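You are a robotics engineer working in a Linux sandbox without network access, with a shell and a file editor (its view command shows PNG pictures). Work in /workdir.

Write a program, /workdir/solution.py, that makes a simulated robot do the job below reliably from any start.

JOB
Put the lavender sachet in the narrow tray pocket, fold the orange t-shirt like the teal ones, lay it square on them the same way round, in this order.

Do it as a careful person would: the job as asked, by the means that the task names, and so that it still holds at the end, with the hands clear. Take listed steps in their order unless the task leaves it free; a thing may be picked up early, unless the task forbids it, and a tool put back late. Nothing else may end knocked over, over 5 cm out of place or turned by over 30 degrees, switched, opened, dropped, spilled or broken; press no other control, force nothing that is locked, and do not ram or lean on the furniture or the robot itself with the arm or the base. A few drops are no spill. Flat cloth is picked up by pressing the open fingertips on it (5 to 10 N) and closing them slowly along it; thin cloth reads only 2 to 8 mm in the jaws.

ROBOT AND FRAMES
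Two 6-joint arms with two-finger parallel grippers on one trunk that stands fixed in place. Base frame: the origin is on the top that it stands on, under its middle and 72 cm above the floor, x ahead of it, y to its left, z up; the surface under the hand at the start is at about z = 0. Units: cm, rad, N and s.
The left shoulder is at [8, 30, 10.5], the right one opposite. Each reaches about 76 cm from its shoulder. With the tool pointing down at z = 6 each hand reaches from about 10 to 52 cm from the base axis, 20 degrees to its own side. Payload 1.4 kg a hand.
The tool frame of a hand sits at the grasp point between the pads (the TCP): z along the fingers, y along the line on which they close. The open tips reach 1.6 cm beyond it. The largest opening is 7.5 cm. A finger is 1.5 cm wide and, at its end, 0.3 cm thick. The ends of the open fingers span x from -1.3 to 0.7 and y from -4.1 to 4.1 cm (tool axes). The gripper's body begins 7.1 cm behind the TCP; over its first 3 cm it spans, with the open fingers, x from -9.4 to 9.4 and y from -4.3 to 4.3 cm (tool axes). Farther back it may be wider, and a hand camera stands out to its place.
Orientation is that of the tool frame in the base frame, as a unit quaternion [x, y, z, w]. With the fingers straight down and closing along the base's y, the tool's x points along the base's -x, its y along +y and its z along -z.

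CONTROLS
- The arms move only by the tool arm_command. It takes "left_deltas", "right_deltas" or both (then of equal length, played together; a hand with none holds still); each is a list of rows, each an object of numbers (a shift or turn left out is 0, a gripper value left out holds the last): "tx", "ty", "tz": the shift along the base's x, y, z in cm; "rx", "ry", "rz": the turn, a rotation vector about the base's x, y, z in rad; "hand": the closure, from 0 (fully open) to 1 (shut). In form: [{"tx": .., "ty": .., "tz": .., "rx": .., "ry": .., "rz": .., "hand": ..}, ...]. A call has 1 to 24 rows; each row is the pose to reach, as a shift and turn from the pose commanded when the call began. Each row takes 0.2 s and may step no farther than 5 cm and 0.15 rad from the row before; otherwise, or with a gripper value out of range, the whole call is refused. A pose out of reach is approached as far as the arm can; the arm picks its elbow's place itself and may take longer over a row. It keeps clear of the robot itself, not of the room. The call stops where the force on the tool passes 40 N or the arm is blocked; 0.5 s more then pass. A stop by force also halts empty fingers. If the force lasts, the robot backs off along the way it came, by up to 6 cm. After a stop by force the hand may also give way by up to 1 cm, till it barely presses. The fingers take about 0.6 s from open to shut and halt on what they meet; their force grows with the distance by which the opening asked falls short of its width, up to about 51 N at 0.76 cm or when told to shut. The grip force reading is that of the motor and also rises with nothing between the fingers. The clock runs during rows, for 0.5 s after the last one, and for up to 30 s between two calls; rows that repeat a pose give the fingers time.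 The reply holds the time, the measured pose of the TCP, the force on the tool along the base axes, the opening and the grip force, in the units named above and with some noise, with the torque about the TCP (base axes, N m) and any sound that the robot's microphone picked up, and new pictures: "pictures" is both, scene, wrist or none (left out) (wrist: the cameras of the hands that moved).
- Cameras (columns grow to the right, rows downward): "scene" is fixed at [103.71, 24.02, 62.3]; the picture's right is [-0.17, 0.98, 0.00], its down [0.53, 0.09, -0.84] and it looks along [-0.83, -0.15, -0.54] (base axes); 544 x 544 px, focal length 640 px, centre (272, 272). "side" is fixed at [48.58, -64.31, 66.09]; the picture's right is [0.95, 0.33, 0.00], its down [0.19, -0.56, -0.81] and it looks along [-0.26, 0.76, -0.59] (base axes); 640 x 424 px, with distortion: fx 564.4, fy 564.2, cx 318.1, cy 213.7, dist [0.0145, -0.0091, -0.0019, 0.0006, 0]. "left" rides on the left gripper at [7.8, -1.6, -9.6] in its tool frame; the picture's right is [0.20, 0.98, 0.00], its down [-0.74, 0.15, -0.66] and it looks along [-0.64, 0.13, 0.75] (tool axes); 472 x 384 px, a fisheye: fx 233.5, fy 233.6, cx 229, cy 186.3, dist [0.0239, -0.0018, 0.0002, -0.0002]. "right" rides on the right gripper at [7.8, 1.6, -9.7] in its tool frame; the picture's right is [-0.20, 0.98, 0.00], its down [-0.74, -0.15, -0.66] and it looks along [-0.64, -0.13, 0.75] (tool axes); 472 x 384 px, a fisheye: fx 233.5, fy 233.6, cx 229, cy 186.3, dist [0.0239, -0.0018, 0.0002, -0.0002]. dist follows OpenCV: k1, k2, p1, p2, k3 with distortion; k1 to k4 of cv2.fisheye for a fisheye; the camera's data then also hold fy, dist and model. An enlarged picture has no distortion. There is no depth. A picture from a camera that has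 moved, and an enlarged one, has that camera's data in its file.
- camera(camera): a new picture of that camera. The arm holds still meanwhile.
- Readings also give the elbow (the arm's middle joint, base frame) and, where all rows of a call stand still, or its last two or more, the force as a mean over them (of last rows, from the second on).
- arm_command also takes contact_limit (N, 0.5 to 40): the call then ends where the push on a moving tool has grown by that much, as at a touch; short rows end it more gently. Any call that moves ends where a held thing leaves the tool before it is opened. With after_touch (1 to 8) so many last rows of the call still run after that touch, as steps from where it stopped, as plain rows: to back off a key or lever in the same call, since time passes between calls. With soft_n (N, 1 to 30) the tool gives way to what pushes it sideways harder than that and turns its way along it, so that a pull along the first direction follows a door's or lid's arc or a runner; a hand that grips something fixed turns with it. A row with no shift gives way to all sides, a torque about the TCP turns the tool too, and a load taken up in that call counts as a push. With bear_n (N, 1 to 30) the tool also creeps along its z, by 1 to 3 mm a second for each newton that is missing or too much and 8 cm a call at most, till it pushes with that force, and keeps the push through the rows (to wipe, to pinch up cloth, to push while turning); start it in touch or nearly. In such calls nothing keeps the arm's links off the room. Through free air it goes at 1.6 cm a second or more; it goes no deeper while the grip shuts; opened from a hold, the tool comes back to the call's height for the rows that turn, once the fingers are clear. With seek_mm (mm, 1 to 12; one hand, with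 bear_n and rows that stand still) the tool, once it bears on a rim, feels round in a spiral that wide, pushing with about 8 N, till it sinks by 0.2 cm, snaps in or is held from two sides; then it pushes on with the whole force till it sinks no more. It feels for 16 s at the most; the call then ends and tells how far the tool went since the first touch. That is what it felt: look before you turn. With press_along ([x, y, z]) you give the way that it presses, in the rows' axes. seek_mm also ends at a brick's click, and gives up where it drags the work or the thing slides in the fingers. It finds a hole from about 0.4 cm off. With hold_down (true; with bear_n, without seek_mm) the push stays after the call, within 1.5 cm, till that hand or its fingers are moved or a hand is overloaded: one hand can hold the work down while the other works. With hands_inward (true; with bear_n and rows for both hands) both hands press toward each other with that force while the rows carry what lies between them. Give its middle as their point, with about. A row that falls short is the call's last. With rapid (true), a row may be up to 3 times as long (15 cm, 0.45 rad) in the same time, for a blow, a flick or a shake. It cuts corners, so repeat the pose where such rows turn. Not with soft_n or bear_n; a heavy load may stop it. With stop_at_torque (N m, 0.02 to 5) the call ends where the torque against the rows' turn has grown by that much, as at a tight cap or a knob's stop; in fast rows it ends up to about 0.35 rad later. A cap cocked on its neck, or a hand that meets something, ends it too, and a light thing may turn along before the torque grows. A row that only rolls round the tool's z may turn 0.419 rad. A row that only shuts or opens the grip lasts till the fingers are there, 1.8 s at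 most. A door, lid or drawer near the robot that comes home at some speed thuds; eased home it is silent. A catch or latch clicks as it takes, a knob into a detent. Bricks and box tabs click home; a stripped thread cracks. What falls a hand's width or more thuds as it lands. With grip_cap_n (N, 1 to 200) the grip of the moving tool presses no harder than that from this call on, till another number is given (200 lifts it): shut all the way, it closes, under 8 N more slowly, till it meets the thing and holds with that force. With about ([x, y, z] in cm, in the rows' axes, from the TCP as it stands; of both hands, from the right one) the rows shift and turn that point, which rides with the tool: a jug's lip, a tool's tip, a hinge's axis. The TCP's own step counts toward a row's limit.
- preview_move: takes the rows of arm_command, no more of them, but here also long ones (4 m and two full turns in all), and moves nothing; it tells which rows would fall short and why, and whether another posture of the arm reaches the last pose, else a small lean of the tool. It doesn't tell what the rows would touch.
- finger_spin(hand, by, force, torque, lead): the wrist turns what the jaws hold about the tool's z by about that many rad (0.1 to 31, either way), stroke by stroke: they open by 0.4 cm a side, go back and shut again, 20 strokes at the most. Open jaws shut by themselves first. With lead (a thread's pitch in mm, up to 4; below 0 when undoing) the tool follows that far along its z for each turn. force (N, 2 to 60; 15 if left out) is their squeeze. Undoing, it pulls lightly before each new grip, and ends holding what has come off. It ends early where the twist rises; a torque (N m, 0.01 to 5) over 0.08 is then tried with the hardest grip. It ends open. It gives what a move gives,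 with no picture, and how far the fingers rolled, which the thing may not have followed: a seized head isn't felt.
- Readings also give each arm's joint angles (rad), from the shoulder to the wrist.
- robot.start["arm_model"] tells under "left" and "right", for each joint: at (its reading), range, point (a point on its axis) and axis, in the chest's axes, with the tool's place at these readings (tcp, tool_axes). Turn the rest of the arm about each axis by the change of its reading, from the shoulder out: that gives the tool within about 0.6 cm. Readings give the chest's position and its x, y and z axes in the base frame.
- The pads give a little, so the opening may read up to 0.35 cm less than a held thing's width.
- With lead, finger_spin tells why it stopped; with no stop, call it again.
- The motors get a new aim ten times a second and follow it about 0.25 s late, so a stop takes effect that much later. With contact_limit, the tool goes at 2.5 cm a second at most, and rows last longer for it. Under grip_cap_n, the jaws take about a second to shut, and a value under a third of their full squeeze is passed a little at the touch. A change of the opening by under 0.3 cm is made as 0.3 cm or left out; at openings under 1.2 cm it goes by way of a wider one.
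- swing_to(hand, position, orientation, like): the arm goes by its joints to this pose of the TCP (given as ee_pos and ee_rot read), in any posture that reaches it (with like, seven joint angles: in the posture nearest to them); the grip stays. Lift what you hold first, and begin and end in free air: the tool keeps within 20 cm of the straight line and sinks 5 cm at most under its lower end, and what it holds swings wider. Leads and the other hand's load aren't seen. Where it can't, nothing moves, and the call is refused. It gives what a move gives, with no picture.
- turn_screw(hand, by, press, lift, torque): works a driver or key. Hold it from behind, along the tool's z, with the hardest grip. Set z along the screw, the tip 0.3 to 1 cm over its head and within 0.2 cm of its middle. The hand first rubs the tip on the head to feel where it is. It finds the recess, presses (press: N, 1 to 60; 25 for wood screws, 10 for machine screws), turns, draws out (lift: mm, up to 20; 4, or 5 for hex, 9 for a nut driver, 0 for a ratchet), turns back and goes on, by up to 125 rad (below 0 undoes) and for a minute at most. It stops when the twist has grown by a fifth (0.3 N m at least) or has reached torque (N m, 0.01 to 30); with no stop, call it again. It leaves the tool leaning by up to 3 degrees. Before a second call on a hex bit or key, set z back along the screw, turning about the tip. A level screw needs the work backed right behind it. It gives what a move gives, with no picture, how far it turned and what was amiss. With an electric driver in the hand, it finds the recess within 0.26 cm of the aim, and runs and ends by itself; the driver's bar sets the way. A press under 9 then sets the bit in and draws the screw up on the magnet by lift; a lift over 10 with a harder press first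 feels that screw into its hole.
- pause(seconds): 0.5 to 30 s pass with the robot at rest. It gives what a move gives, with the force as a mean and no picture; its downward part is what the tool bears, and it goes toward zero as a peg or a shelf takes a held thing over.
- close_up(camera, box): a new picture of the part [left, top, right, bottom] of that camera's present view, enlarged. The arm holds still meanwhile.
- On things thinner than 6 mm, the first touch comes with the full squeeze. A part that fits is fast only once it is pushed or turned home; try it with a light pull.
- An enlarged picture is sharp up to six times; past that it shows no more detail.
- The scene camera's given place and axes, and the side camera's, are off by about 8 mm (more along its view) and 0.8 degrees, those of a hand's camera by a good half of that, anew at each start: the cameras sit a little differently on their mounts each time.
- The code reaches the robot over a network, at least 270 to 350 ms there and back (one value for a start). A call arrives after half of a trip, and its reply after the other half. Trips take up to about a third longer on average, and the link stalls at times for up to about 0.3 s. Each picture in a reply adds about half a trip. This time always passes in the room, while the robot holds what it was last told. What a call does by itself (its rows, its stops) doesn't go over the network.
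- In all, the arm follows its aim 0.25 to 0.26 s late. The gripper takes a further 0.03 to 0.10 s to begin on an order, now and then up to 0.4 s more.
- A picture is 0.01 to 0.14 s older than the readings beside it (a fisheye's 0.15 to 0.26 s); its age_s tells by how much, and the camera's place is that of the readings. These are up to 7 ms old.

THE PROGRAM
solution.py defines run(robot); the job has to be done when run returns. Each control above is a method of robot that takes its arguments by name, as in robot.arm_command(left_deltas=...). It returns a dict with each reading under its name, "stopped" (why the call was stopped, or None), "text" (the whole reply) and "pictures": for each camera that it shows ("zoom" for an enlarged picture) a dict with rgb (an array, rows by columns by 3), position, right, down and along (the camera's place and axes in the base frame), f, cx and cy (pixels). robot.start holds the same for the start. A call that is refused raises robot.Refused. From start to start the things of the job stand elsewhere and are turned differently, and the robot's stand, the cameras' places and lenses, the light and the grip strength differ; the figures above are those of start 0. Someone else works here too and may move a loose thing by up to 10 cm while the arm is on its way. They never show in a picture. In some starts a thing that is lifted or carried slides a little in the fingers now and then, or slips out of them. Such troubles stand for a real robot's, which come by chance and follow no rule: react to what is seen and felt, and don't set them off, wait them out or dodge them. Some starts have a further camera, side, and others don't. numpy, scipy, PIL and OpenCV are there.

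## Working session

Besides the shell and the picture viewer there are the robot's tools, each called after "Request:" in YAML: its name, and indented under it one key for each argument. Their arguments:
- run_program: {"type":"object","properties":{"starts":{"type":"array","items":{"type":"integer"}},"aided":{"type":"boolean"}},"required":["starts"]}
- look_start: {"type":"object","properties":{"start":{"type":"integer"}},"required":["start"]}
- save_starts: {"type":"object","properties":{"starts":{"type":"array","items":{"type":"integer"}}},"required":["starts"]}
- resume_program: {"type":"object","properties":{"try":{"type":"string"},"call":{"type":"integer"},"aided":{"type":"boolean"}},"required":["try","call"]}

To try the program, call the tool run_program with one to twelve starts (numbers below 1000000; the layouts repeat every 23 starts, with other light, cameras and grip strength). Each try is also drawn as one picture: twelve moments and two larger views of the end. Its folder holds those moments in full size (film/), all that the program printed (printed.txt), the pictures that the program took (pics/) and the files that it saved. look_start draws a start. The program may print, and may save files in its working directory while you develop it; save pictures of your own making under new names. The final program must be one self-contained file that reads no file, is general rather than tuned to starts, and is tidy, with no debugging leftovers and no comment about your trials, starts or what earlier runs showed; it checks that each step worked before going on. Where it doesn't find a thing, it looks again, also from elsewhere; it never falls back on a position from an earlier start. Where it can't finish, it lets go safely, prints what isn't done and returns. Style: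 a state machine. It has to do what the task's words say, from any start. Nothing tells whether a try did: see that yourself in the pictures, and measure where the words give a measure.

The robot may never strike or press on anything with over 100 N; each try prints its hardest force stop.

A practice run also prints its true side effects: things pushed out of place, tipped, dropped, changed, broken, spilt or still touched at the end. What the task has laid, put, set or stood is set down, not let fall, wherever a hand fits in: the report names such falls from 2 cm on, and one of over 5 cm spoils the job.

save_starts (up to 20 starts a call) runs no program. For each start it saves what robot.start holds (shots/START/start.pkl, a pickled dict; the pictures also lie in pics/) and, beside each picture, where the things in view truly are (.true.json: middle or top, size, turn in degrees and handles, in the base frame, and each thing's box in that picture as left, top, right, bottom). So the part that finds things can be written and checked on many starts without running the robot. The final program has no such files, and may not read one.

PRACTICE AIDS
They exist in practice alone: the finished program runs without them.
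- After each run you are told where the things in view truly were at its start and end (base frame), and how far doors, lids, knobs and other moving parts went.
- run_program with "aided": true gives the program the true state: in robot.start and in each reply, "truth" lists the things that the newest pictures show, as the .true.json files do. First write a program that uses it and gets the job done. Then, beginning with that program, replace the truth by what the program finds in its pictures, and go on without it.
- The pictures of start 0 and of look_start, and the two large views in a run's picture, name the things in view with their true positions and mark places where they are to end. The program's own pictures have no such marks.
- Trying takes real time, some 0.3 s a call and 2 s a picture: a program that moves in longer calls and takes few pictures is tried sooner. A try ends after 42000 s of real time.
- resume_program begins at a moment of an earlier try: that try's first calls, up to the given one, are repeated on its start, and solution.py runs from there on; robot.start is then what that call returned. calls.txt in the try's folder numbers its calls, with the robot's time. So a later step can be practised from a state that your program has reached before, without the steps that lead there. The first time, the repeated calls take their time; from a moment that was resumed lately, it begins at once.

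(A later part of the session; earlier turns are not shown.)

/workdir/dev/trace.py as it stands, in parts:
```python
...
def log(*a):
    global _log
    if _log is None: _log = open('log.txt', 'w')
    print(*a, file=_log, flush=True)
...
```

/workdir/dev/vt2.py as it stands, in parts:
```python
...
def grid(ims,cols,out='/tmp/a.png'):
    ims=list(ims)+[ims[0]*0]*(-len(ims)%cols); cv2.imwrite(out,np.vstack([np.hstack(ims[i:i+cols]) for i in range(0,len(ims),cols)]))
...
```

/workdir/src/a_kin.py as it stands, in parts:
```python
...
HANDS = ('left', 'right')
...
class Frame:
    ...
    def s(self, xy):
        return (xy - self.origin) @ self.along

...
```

View /tmp/a.png

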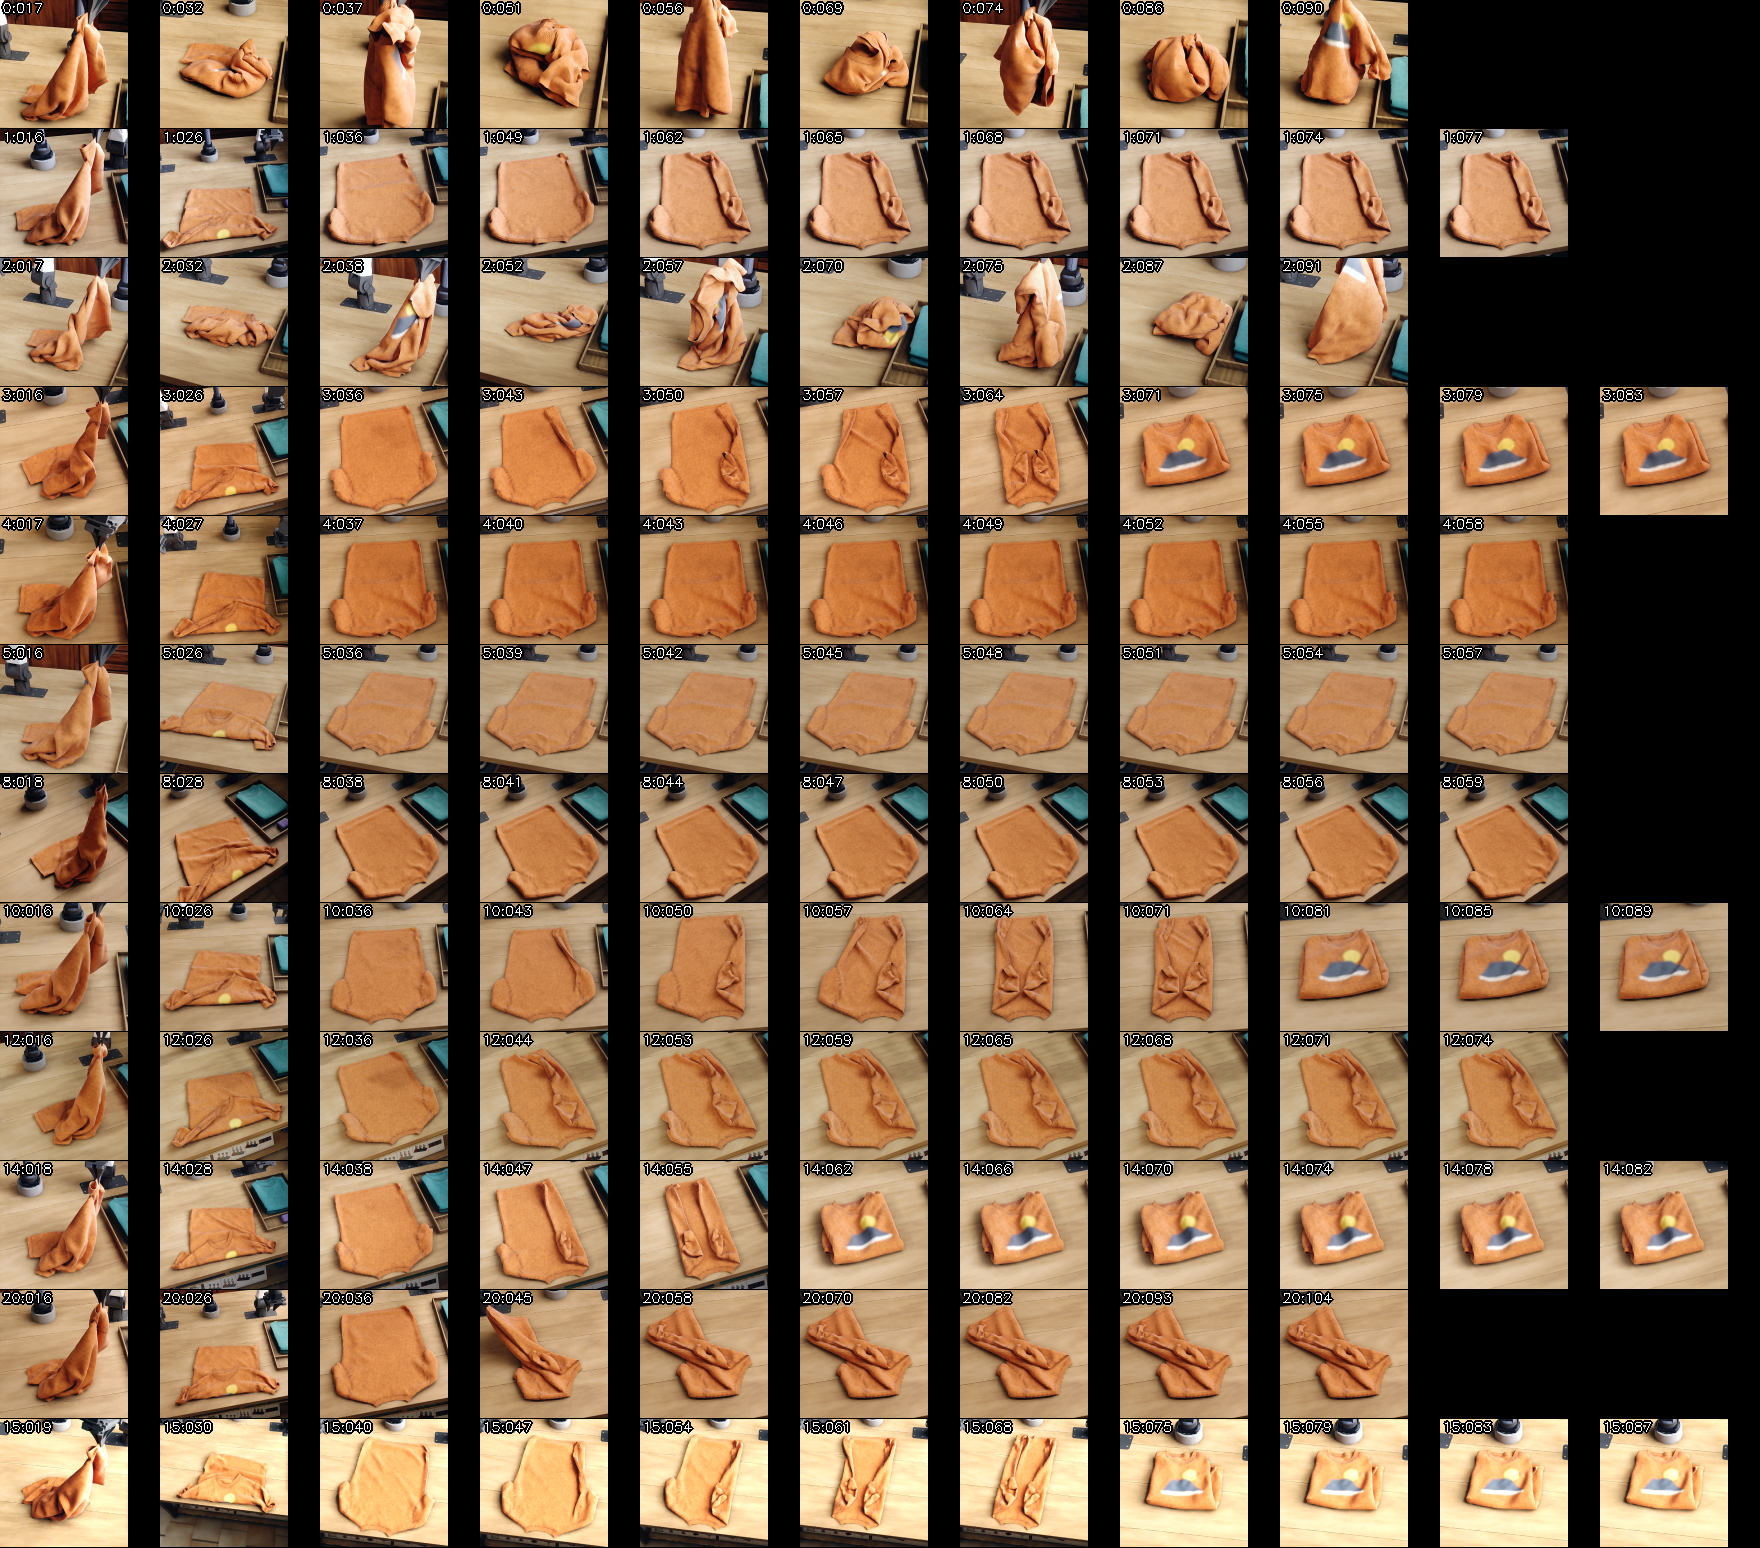

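```bash
cd /workdir && for n in 0 2; do echo == $n; grep -v "^TRUTH" runs/014_start$n/log.txt | sed -n '5,32p' | cut -c1-190; grep "^TRUTH" runs/014_start$n/log.txt | head -1 | cut -c1-420; done; for n in 1 3 4 5 8 10 12 14 20 15; do echo -n "$n: "; grep GRIP runs/014_start$n/log.txt | head -4 | sed 's/.*corner/c/; s/ yaw.*//; s/_err//g' | paste - - - -; done
```

```text
== 0
[4.5 real 6] n6 gap42.8 l cmd[39.6, 30.2, 9.0] at[38.9, 30.0, 9.4] Fz-2.2 w7.5 left
  PILE err s -0.5 t 0.6 yaw -2.5 pocket -0.5
[6.2 real 4] n3 gap46.5 l cmd[36.8, 30.2, 9.0] at[36.8, 30.0, 9.1] Fz1.7 w7.5 left
  PILE err s -0.6 t 0.4 yaw -1.8 pocket -0.6
STATE stow_sachet
[8.5 real 6] n6 gap41.7 l cmd[26.0, 22.2, 19.0] at[26.1, 21.7, 18.5] Fz-2.8 w7.5 r cmd[26.0, -29.8, 19.0] at[26.1, -29.6, 19.1] Fz3.0 w7.5 scene
[12.4 real 9] n14 gap33.0 l cmd[52.4, 12.6, 4.2] at[52.6, 12.6, 5.1] Fz2.9 w7.5 left
[14.9 real 4] n6 gap32.7 l cmd[51.4, 12.7, 0.7] at[51.2, 12.8, 0.7] Fz3.2 w7.5 
[18.2 real 9] n1 gap32.9 l cmd[51.4, 12.7, 0.7] at[51.3, 12.8, 0.5] Fz1.0 w4.39 
[22.5 real 13] n17 gap32.6 l cmd[46.7, 30.0, 1.3] at[46.7, 30.0, 2.7] Fz7.4 w4.37 
[26.2 real 13] n11 gap46.8 l cmd[46.7, 30.0, 6.5] at[46.6, 30.0, 6.2] Fz-1.2 w7.5 left
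STATE check_sachet
[30.0 real 9] n13 gap41.7 l cmd[26.0, 22.2, 19.0] at[26.3, 22.0, 19.1] Fz1.8 w7.5 r cmd[26.0, -29.8, 19.0] at[26.0, -29.6, 19.0] Fz1.8 w7.5 scene
STATE take_first_sleeve
[35.6 real 14] n22 gap5.1 l cmd[25.4, -7.1, 4.8] at[25.4, -7.1, 5.7] Fz2.7 w3.91 left
  GRIP left [25.3, -6.3] moved [0.5, -0.6] corner2 scene_err [-0.3, 2.2] wrist_err [0.2, 1.6] yaw -157 z [0.0, 0.0, -1.0]
[40.2 real 139] n13 gap6.0 l cmd[25.9, -7.6, -0.9] at[26.3, -8.3, 0.5] Fz5.2 w0.3 
[45.7 real 168] n23 gap5.5 l cmd[33.0, 11.2, 28.5] at[33.0, 11.1, 28.0] Fz-0.4 w0.3 scene
STATE spread_by_sleeves
[51.4 real 113] n20 gap7.7 r cmd[21.1, -6.6, 4.8] at[21.1, -6.5, 4.9] Fz1.2 w3.91 right
  GRIP right [20.1, -7.6] moved [0.0, 0.0] corner3 scene_err [-3.8, 2.5] wrist_err [-3.8, 2.5] yaw 136 z [0.0, -0.0, -1.0]
[55.2 real 108] n13 gap10.1 r cmd[21.1, -6.6, -0.9] at[21.3, -6.3, 0.3] Fz9.0 w0.0 
[57.5 real 55] n7 gap9.3 r cmd[21.1, -6.6, 4.8] at[21.3, -7.0, 4.4] Fz-2.6 w4.03 right
  GRIP right [20.1, -7.6] moved [0.0, 0.0] corner3 scene_err [-3.7, 2.2] wrist_err [-3.7, 2.2] yaw 136 z [0.0, -0.0, -1.0]
[61.3 real 77] n13 gap10.1 r cmd[21.1, -6.6, -0.9] at[21.3, -6.4, 0.3] Fz5.5 w0.0 
[63.8 real 46] n7 gap9.3 r cmd[21.1, -6.6, 4.8] at[21.2, -6.7, 4.4] Fz-2.7 w4.0 right
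  GRIP right [20.1, -7.6] moved [0.0, 0.0] corner3 scene_err [-3.7, 2.2] wrist_err [-3.7, 2.2] yaw 136 z [0.0, -0.0, -1.0]
[67.5 real 94] n13 gap10.1 r cmd[21.1, -6.6, -0.9] at[21.4, -6.4, 0.3] Fz9.1 w0.0 
TRUTH take_first_sleeve 45.7 {"name": "orange t-shirt", "centre": [34.2, 2.9, 9.8], "corners": [[24.1, -11.2, 0.2], [39.6, -8.9, 0.6], [33.1, 14.9, 17.5], [31.9, 15.9, 11.2]], "top_z": 32.4, "own_corners": [[37.1, -10.6, 0.3], [28.7, 6.8, 2.6], [32.7, 9.7, 29.2], [23.9, -10.1, 0.1]], "lies_open": 0.25, "neck": [30.8, 12.3, 7.1]}
== 2
[4.5 real 6] n6 gap39.8 l cmd[38.6, 22.9, 9.0] at[38.4, 22.9, 9.2] Fz-1.3 w7.49 left
  PILE err s 0.2 t -0.3 yaw -0.4 pocket 0.3
[6.3 real 5] n3 gap37.3 l cmd[37.9, 20.5, 9.0] at[37.9, 20.5, 9.2] Fz-0.1 w7.49 left
  PILE err s 0.3 t -0.4 yaw -0.2 pocket 0.4
STATE stow_sachet
[8.7 real 5] n6 gap38.6 l cmd[26.0, 12.3, 19.0] at[26.1, 12.1, 18.5] Fz-2.1 w7.49 r cmd[26.0, -39.7, 19.0] at[25.6, -39.2, 18.8] Fz-3.3 w7.49 scene
[12.9 real 9] n15 gap33.4 l cmd[51.6, 2.8, 4.2] at[51.3, 2.8, 3.5] Fz-1.1 w7.49 left
[15.3 real 4] n6 gap30.6 l cmd[51.8, -0.6, 0.7] at[51.7, -0.6, 1.6] Fz5.6 w7.49 
[18.4 real 7] n1 gap30.8 l cmd[51.8, -0.6, 0.7] at[51.7, -0.6, 1.4] Fz2.4 w4.26 
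[22.9 real 15] n18 gap30.6 l cmd[47.9, 20.7, 1.3] at[47.8, 20.9, 2.0] Fz4.2 w4.24 
[26.9 real 13] n11 gap47.4 l cmd[47.9, 20.7, 6.5] at[47.8, 20.8, 6.7] Fz-0.1 w7.49 left
STATE check_sachet
[30.4 real 9] n12 gap38.9 l cmd[26.0, 12.3, 19.0] at[26.4, 12.1, 18.8] Fz1.8 w7.49 r cmd[26.0, -39.7, 19.0] at[25.7, -39.3, 18.9] Fz-1.8 w7.49 scene
STATE take_first_sleeve
[34.9 real 11] n16 gap12.4 l cmd[30.9, -23.2, 4.8] at[31.3, -23.0, 5.9] Fz2.3 w4.0 left
  GRIP left [29.3, -23.8] moved [-0.2, -1.2] corner2 scene_err [-0.6, -0.5] wrist_err [-0.8, -1.7] yaw -111 z [-0.25, -0.67, -0.7]
[38.9 real 81] n13 gap13.4 l cmd[30.7, -24.3, -0.9] at[31.0, -25.2, 1.6] Fz2.6 w0.29 
[43.1 real 138] n17 gap12.0 l cmd[33.0, 1.3, 28.5] at[33.1, 0.9, 27.8] Fz-3.6 w0.29 scene
STATE spread_by_sleeves
[48.6 real 119] n18 gap10.3 r cmd[16.7, -19.1, 4.8] at[16.9, -19.1, 5.0] Fz1.5 w3.9 right
  GRIP right [15.4, -19.6] moved [0.0, 0.0] corner3 scene_err [-11.3, 3.8] wrist_err [-11.3, 3.8] yaw 110 z [0.0, -0.0, -1.0]
[52.6 real 108] n13 gap12.5 r cmd[16.7, -19.1, -0.9] at[15.8, -19.5, 0.1] Fz13.5 w0.0 
[54.9 real 81] n7 gap11.8 r cmd[16.7, -19.1, 4.8] at[16.7, -19.5, 4.3] Fz-2.6 w4.0 right
  GRIP right [15.4, -19.6] moved [0.0, 0.0] corner3 scene_err [-11.3, 3.8] wrist_err [-11.3, 3.8] yaw 110 z [0.0, -0.0, -1.0]
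[58.8 real 101] n13 gap12.5 r cmd[16.7, -19.1, -0.9] at[16.0, -19.4, 0.1] Fz13.3 w0.0 
[61.0 real 49] n7 gap11.8 r cmd[16.7, -19.1, 4.8] at[16.7, -19.4, 4.4] Fz-2.9 w4.0 right
  GRIP right [15.4, -19.6] moved [0.0, 0.0] corner3 scene_err [-11.3, 3.8] wrist_err [-11.3, 3.8] yaw 110 z [0.0, -0.0, -1.0]
[64.8 real 98] n13 gap12.5 r cmd[16.7, -19.1, -0.9] at[15.9, -19.5, 0.1] Fz12.7 w0.0 
TRUTH take_first_sleeve 43.1 {"name": "orange t-shirt", "centre": [35.7, -7.8, 7.9], "corners": [[27.0, -24.4, 0.2], [41.8, -19.4, 1.0], [42.9, -2.3, 0.2], [31.1, 4.6, 8.7]], "top_z": 28.3, "own_corners": [[41.0, -20.0, 0.6], [35.0, -7.1, 0.1], [32.2, 1.7, 26.7], [26.6, -23.4, 0.2]], "lies_open": 0.29, "neck": [28.6, 0.8, 5.3]}
1: c2 scene [-2.5, 1.5] wrist [-0.3, 2.5]	c3 scene [1.2, -0.6] wrist [0.1, -0.5]	c1 scene [-1.4, 1.6] wrist [0.4, 1.0]	c0 scene [-0.9, 0.7] wrist [0.1, -0.2]
3: c2 scene [0.2, 1.3] wrist [-0.9, 0.8]	c3 scene [0.9, -1.0] wrist [0.7, 1.2]	c1 scene [-0.1, -0.5] wrist [0.4, -0.4]	c0 scene [-0.7, 0.3] wrist [0.3, 0.6]
4: c2 scene [-1.8, 1.4] wrist [-1.7, 1.1]	c3 scene [1.0, -0.6] wrist [0.8, -0.1]	c1 scene [0.1, 0.7] wrist [0.3, 1.5]	c0 scene [-0.3, 0.9] wrist [0.1, 0.0]
5: c2 scene [0.2, 2.7] wrist [-0.4, 1.6]	c3 scene [1.6, -0.3] wrist [0.7, 0.0]	c1 scene [-0.1, -0.1] wrist [0.3, -0.0]	c0 scene [-0.6, 0.1] wrist [0.5, -0.4]
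8: c2 scene [-2.2, 1.2] wrist [-0.8, 0.2]	c3 scene [0.5, -2.6] wrist [0.6, 0.5]	c1 scene [-1.0, -0.1] wrist [0.2, -0.6]	c0 scene [-1.2, 0.1] wrist [0.7, -0.0]
10: c2 scene [-1.2, 1.8] wrist [-0.6, 1.1]	c3 scene [-0.8, -1.7] wrist [-1.1, -0.3]	c1 scene [-0.4, 0.1] wrist [0.2, -0.3]	c0 scene [-0.6, -0.1] wrist [0.2, 0.3]
12: c2 scene [-3.0, 0.7] wrist [-1.5, -0.4]	c3 scene [1.2, -2.1] wrist [0.4, -0.1]	c1 scene [-1.0, -0.7] wrist [0.5, -0.3]	c0 scene [-0.6, 0.1] wrist [0.2, 0.6]
14: c2 scene [-1.8, 1.5] wrist [-0.5, 1.2]	c3 scene [0.8, -1.3] wrist [0.2, -1.1]	c1 scene [-0.4, -0.0] wrist [-0.3, -1.1]	c0 scene [-0.6, 0.1] wrist [0.3, -1.0]
20: c2 scene [-0.5, 1.5] wrist [-0.9, -0.1]	c3 scene [-0.5, -2.6] wrist [-0.4, -2.2]	c1 scene [-0.3, -1.7] wrist [0.5, -0.8]	c0 scene [-0.1, -0.9] wrist [0.5, -1.1]
15: c2 scene [-1.1, 1.2] wrist [-2.2, -0.1]	c3 scene [-1.3, -2.8] wrist [-0.7, -2.2]	c1 scene [-0.8, -1.9] wrist [-0.1, -1.4]	c0 scene [-0.9, -2.1] wrist [-0.2, -1.5]
```

```bash
cd /workdir && for n in 3 14 15; do echo == $n; grep -v "^TRUTH" runs/014_start$n/log.txt | awk '/STATE stack/{c++} c>=1' | cut -c1-330 | (if [ $n = 15 ]; then tail -22; else head -8; fi); done; grep -i -h "fell short\|out of reach" runs/014_start{1,12,14}/calls.txt | cut -c1-400 | head -5; head -c 900 runs/014_start1/calls.txt
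```

```text
== 3
STATE stack
[184.4 real 14] n11 gap7.4 l cmd[26.0, 22.6, 19.0] at[25.9, 22.6, 19.1] Fz-2.0 w2.82 r cmd[26.0, -29.4, 19.0] at[25.8, -28.9, 18.9] Fz-3.4 w2.79 scene
[188.3 real 10] n10 gap16.3 l cmd[20.9, 6.2, 5.7] at[21.3, 6.2, 5.9] Fz2.6 w6.53 r cmd[20.8, -13.4, 5.7] at[21.0, -13.7, 6.1] Fz1.7 w6.49 right/left
  GRIP left [20.9, 6.7] moved [-0.0, -0.1]  yaw 0 z [-0.0, -0.68, -0.73]
  GRIP right [20.8, -14.2] moved [-0.0, -0.2]  yaw 0 z [0.0, 0.68, -0.73]
  FAULT stopped in row 9 (left hand): the force on the tool passed its limit at 40 N (the readings are from after the stop); the commanded pose is now the measured one | time_s: 191.4 left_ee_pos: [21.36, 6.82, 3.74] left_ee_rot: [-0.02, 0.935, -0.354, 0.001] left_force: [0.6, 3.5, 2.7] left_ft_torque: [0.17, -0.09, -0.02] left_
[191.4 real 8] n20 gap7.2 l cmd[20.9, 3.9, -0.5] at[21.4, 5.8, 2.5] Fz2.7 w6.53 r cmd[20.8, -11.4, -0.5] at[21.2, -13.4, 2.5] Fz-0.3 w6.49 
TROUBLE stack stopped in row 9 (left hand): the force on the tool passed its limit at 40 N (the readings are from after the stop); the commanded pose is now the measured one
== 14
STATE stack
[180.6 real 19] n11 gap9.0 l cmd[26.0, 27.6, 19.0] at[26.2, 27.4, 19.5] Fz-3.3 w2.77 r cmd[26.0, -24.4, 19.0] at[25.9, -24.4, 18.7] Fz-3.3 w2.81 scene
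[185.1 real 9] n10 gap15.0 l cmd[21.8, 8.8, 5.7] at[22.3, 8.8, 6.4] Fz2.1 w6.46 r cmd[22.2, -9.4, 5.7] at[22.6, -9.5, 5.7] Fz1.7 w6.5 right/left
  GRIP left [21.8, 9.4] moved [0.0, -0.0]  yaw 1 z [0.01, -0.68, -0.73]
  GRIP right [22.2, -8.6] moved [-0.0, 1.4]  yaw 1 z [-0.01, 0.68, -0.73]
  FAULT stopped in row 11 (right hand): the force on the tool passed its limit at 46 N (the readings are from after the stop); the commanded pose is now the measured one | time_s: 188.6 left_ee_pos: [22.72, 7.71, 3.95] left_ee_rot: [-0.02, 0.937, -0.347, 0.024] left_force: [-1.3, 0.3, 0.6] left_ft_torque: [0.19, -0.08, 0.03] lef
[188.6 real 17] n20 gap4.3 l cmd[21.9, 6.6, -0.5] at[22.8, 6.7, 2.7] Fz0.6 w6.46 r cmd[22.1, -5.8, -0.5] at[22.7, -7.7, 2.2] Fz2.8 w6.5 
TROUBLE stack stopped in row 11 (right hand): the force on the tool passed its limit at 46 N (the readings are from after the stop); the commanded pose is now the measured one
== 15
[227.6 real 33] n20 gap6.8 l cmd[15.6, 11.1, -0.5] at[15.6, 11.1, 1.3] Fz0.6 w4.67 r cmd[16.2, -6.6, -0.5] at[16.4, -6.7, 1.2] Fz0.5 w5.68 
TROUBLE stack stopped in row 13 (right hand): the force on the tool passed its limit at 40 N (the readings are from after the stop); the commanded pose is now the measured one
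[230.1 real 22] n8 gap16.3 l cmd[26.0, 29.0, 19.0] at[25.8, 28.6, 18.8] Fz-4.7 w4.67 r cmd[26.0, -23.0, 19.0] at[25.7, -23.4, 18.6] Fz-4.4 w5.68 scene
STATE stack
[233.9 real 8] n9 gap15.1 l cmd[15.6, 11.2, 4.8] at[15.9, 11.2, 5.2] Fz2.1 w6.49 r cmd[16.3, -8.9, 4.8] at[16.2, -9.2, 5.0] Fz3.7 w6.6 right/left
  GRIP left [15.6, 12.4] moved [-0.0, 0.0]  yaw 2 z [0.01, -0.41, -0.91]
  GRIP right [16.3, -8.4] moved [-0.1, 1.6]  yaw 2 z [-0.01, 0.41, -0.91]
  FAULT stopped in row 12 (left hand): the force on the tool passed its limit at 40 N (the readings are from after the stop); the commanded pose is now the measured one | time_s: 237.7 left_ee_pos: [15.67, 11.56, 2.86] left_ee_rot: [-0.018, 0.988, -0.152, 0.012] left_force: [-0.7, 1.4, 3.7] left_ft_torque: [0.25, 0.03, -0.05] le
[237.7 real 28] n20 gap6.3 l cmd[15.7, 10.6, -0.5] at[15.7, 11.1, 1.3] Fz3.7 w5.54 r cmd[16.2, -6.6, -0.5] at[16.1, -7.0, 1.1] Fz1.5 w5.52 
TROUBLE stack stopped in row 12 (left hand): the force on the tool passed its limit at 40 N (the readings are from after the stop); the commanded pose is now the measured one
[240.2 real 21] n8 gap16.2 l cmd[26.0, 29.0, 19.0] at[26.0, 28.7, 18.7] Fz-4.6 w5.54 r cmd[26.0, -23.0, 19.0] at[25.8, -22.6, 18.7] Fz-4.1 w5.52 scene
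STATE stack
[244.1 real 7] n9 gap14.9 l cmd[15.6, 11.2, 4.8] at[15.8, 10.7, 5.1] Fz2.1 w6.53 r cmd[16.3, -8.7, 4.8] at[16.5, -8.9, 5.0] Fz1.7 w6.53 right/left
  GRIP left [15.6, 12.2] moved [0.0, -0.2]  yaw 2 z [0.01, -0.41, -0.91]
  GRIP right [16.3, -8.6] moved [-0.0, 1.3]  yaw 2 z [-0.01, 0.41, -0.91]
[250.0 real 84] n20 gap6.3 l cmd[15.7, 10.4, -0.5] at[15.9, 8.5, 1.2] Fz11.3 w0.53 r cmd[16.2, -6.8, -0.5] at[16.4, -4.7, 1.0] Fz4.2 w0.71 
[255.7 real 155] n24 gap12.6 l cmd[36.6, 50.7, 24.2] at[36.1, 48.8, 23.6] Fz-7.5 w0.51 r cmd[37.0, 32.5, 24.2] at[36.3, 32.3, 23.5] Fz-2.8 w0.64 
[257.8 real 50] n6 gap12.8 l cmd[37.2, 53.8, 22.7] at[36.8, 52.2, 22.5] Fz-2.7 w0.51 r cmd[37.5, 35.5, 22.7] at[37.0, 35.8, 22.5] Fz-2.3 w0.64 scene
[262.2 real 93] n14 gap1.5 l cmd[21.1, 53.5, 5.4] at[21.3, 52.5, 6.0] Fz1.8 w0.53 r cmd[21.4, 35.2, 5.4] at[21.8, 36.1, 7.3] Fz2.3 w0.64 
STOP
END [{"name": "lavender sachet", "centre": [42.7, 43.8, 1.7], "size": [6.2, 4.0, 2.2], "yaw": -90.0, "tilt": 0, "foot_top_z": [0.6, 2.8]}, {"name": "narrow tray pocket", "top": [42.0, 44.9, 0.6], "size": [22.4, 5.8], "yaw": 89.0}, {"name": "orange t-shirt", "centre": [26.5, 43.3, 6.1], "corners": [[15.7, 50.2, 5.8], [17.5, 32.3,
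VERDICT s [-9.9, -8.1, 9.9, 9.2] t [5.3, -12.6, -11.4, 10.9] top 8.8 neck [-10.7, -4.9, 4.9] own [[-6.5, -6.5, 5.7], [-5.2, 7.1, 6.4], [1.1, 1.5, 5.2], [2.8, -9.1, 6.5]]
1 1.9 s arm_command
2 4.3 s arm_command
3 6.6 s arm_command
4 10.6 s arm_command
5 12.9 s arm_command
6 16.1 s arm_command
7 20.3 s arm_command
8 24.5 s arm_command
9 28.4 s arm_command
10 33.9 s arm_command
11 38.6 s arm_command
12 44.0 s arm_command
13 44.5 s close_up
14 49.6 s arm_command
15 54.2 s arm_command
16 59.1 s arm_command
17 62.6 s arm_command
18 65.3 s arm_command
19 67.9 s arm_command
20 68.3 s close_up
21 71.4 s arm_command
22 76.3 s arm_command
23 82.2 s arm_command
24 86.2 s arm_command
25 88.9 s arm_command
26 90.9 s arm_command
27 91.4 s close_up
28 95.3 s arm_command
29 99.9 s arm_command
30 102.1 s arm_command
31 105.8 s arm_command
32 108.0 s arm_command
33 111.7 s arm_command
34 112.7 s arm_command
35 115.6 s arm_command
36 118.6 s arm_command
37 119.1 s close_up
38 122.9 s arm_command
39 128.1 s arm_command
40 130.3 s arm_command
41 134.0 s arm_command
42 136.2 s
```

```bash
cd /workdir && cat >> dev/vt2.py <<'E'
no=lambda f:int(os.path.basename(f)[:3])
def stages(d):
    """(state tag, truth, scene file, zoom file) for each zoom of a traced run"""
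    T=[(l.split()[1],json.loads(l[l.index('{'):])) for l in open(d+'/log.txt') if l.startswith('TRUTH')]
    zs=sorted(glob.glob(d+'/pics/*_zoom.png'))
    return [(tag,t,f"{d}/pics/{no(z)-1:03d}_scene.png",z) for (tag,t),z in zip(T,zs)]
E
cat > /tmp/t1.py <<'E'
exec(open('/workdir/dev/vt2.py').read())
ims=[];zs=[]
for n in (3,10,14,15):
    S=stages(f'runs/014_start{n}'); k=[i for i,s in enumerate(S) if s[0]=='stack'][0]; fl=[i for i,s in enumerate(S) if s[0]=='check_flat'][0]
    for i in (fl,k-1,k):
        tag,t,f,z=S[i]; print(n,tag,{a:t[a] for a in('corners','own_corners','neck','top_z')})
    for i in (k-1,k):
        im=cv2.imread(S[i][3]); s=420/max(im.shape[:2]); im=cv2.resize(im,None,fx=s,fy=s,interpolation=cv2.INTER_AREA); c=np.zeros((420,420,3),np.uint8); c[:im.shape[0],:im.shape[1]]=im[:420,:420]; zs.append(c)
    d=f'runs/014_start{n}'
    for h in HANDS:
        f=[f for f in sorted(glob.glob(d+f'/pics/*_{h}.png')) if no(f)>no(S[k][3])][0]; im=cv2.imread(f)[:,26:446]; c=np.zeros((420,420,3),np.uint8); c[:384]=im; zs.append(c)
grid(zs,4)
E
python /tmp/t1.py | tr -d "'" | cut -c1-330; grep -h MEASURE runs/014_start*/log.txt
```

```text
3 check_flat {corners: [[17.3, 11.1, 1.2], [16.8, -19.2, 0.2], [53.8, -20.9, 1.3], [54.0, 13.6, 1.3]], own_corners: [[16.8, -19.2, 0.2], [17.9, 11.1, 0.4], [48.5, 11.7, 0.6], [47.7, -22.1, 0.1]], neck: [58.9, -4.1, 0.2], top_z: 3.2}
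3 fold_sides {corners: [[16.4, 5.7, 0.4], [16.2, -14.4, 1.2], [56.5, -13.1, 1.0], [58.2, 3.0, 0.8]], own_corners: [[17.1, -10.1, 1.2], [18.6, 0.1, 1.5], [46.8, 1.0, 1.2], [45.5, -9.2, 2.3]], neck: [58.0, -4.7, 0.2], top_z: 3.8}
3 stack {corners: [[18.1, 6.8, 0.3], [16.2, -14.2, 0.8], [35.6, -14.6, 2.8], [35.2, 7.7, 1.7]], own_corners: [[17.9, -9.5, 0.9], [20.0, 1.1, 0.8], [25.8, -0.8, 0.9], [27.3, -9.9, 0.5]], neck: [14.6, -5.3, 0.2], top_z: 3.8}
10 check_flat {corners: [[20.5, 5.5, 1.0], [20.5, -24.1, 1.3], [56.3, -27.6, 0.5], [57.5, 8.3, 1.2]], own_corners: [[20.5, -23.7, 0.2], [21.0, 5.1, 0.2], [51.2, 5.7, 0.5], [52.8, -24.0, 0.7]], neck: [62.0, -8.4, 0.2], top_z: 2.8}
10 fold_sides {corners: [[19.2, -2.1, 1.0], [20.6, -20.6, 0.5], [59.6, -18.5, 0.8], [61.2, -1.6, 0.6]], own_corners: [[20.8, -16.9, 1.2], [22.0, -7.2, 1.6], [50.4, -3.7, 2.4], [51.0, -15.6, 1.7]], neck: [61.1, -8.7, 0.2], top_z: 3.5}
10 stack {corners: [[17.2, -4.5, 1.9], [19.7, -21.1, 1.1], [39.9, -20.9, 0.9], [37.8, 0.7, 1.8]], own_corners: [[23.1, -17.7, 0.9], [24.0, -7.0, 0.8], [29.7, -6.1, 0.5], [27.7, -14.8, 0.5]], neck: [17.8, -11.4, 0.2], top_z: 3.5}
14 check_flat {corners: [[18.9, 17.5, 0.2], [17.4, -13.3, 0.6], [52.7, -16.5, 0.6], [55.1, 18.2, 0.9]], own_corners: [[17.4, -13.3, 0.6], [18.9, 17.5, 0.2], [47.4, 17.2, 0.5], [47.6, -12.5, 0.1]], neck: [59.3, 1.4, 0.2], top_z: 2.8}
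14 fold_sides {corners: [[17.0, 9.2, 0.2], [16.2, -8.2, 0.4], [57.1, -8.7, 0.9], [58.4, 9.9, 0.7]], own_corners: [[18.2, -4.1, 2.4], [19.4, 5.3, 3.6], [47.1, 5.0, 1.2], [48.7, -7.2, 2.7]], neck: [58.7, 1.0, 0.2], top_z: 4.3}
14 stack {corners: [[16.1, 8.3, 2.0], [17.8, -8.3, 2.1], [37.2, -8.6, 1.8], [37.0, 10.0, 0.6]], own_corners: [[19.1, -4.7, 1.3], [19.9, 2.2, 1.7], [26.1, 7.7, 1.0], [32.1, -10.1, 0.7]], neck: [16.2, 0.8, 0.2], top_z: 4.2}
15 check_flat {corners: [[10.9, -11.3, 0.9], [48.0, -14.1, 0.8], [48.9, 19.3, 0.5], [13.5, 18.2, 0.3]], own_corners: [[11.3, -10.6, 0.2], [13.5, 18.2, 0.3], [42.8, 16.6, 0.1], [40.2, -12.0, 0.9]], neck: [53.5, 1.4, 0.2], top_z: 3.1}
15 fold_sides {corners: [[12.3, -6.1, 1.0], [51.9, -7.2, 0.2], [52.9, 10.5, 0.5], [11.6, 12.9, 1.1]], own_corners: [[12.1, -2.3, 1.8], [13.7, 10.2, 3.0], [42.0, 7.8, 2.5], [40.1, -4.6, 1.4]], neck: [53.1, 1.6, 0.2], top_z: 3.3}
15 stack {corners: [[13.8, 13.9, 0.7], [11.4, -9.6, 1.8], [30.6, -8.4, 2.9], [30.7, 13.2, 1.8]], own_corners: [[13.4, -3.1, 0.9], [15.5, 10.5, 2.2], [21.0, 4.3, 0.5], [23.0, -6.2, 1.3]], neck: [9.4, -1.1, 0.2], top_z: 3.5}
  MEASURE hem [17.0, 0.7] dir 6.3 len 43.0 width 29.7 area 1424 neck s,t [41.7, -2.3]
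  MEASURE hem [19.6, -9.1] dir -0.4 len 43.8 width 29.0 area 1416 neck s,t [42.4, 1.0]
  MEASURE hem [19.8, -11.2] dir 3.8 len 43.0 width 18.2 area 852 neck s,t [41.4, -0.3]
  MEASURE hem [15.9, 2.6] dir 1.7 len 43.3 width 28.3 area 1436 neck s,t [42.4, 1.1]
  MEASURE hem [17.1, 0.9] dir 0.1 len 43.1 width 28.7 area 1411 neck s,t [42.2, 0.4]
  MEASURE hem [16.8, 0.2] dir 1.2 len 43.5 width 16.5 area 827 neck s,t [41.9, 0.0]
  MEASURE hem [11.6, 2.3] dir -1.4 len 42.7 width 27.0 area 1321 neck s,t [41.9, 0.1]
  MEASURE hem [12.4, 1.8] dir 1.9 len 41.3 width 19.6 area 776 neck s,t [40.6, -1.6]
  MEASURE hem [16.8, 1.8] dir 3.9 len 42.9 width 27.6 area 1333 neck s,t [42.0, -0.2]
  MEASURE hem [17.1, -3.5] dir -1.0 len 42.2 width 28.8 area 1361 neck s,t [41.8, 0.1]
  MEASURE hem [16.8, -4.0] dir -0.2 len 41.8 width 18.8 area 852 neck s,t [41.2, -0.5]
  MEASURE hem [16.9, -3.4] dir -1.4 len 39.6 width 27.7 area 1287 neck s,t [37.9, 1.4]
  MEASURE hem [19.8, -7.4] dir -0.2 len 42.0 width 28.9 area 1338 neck s,t [40.8, -1.0]
  MEASURE hem [16.0, -4.5] dir -2.3 len 43.0 width 29.4 area 1423 neck s,t [41.9, 1.4]
```

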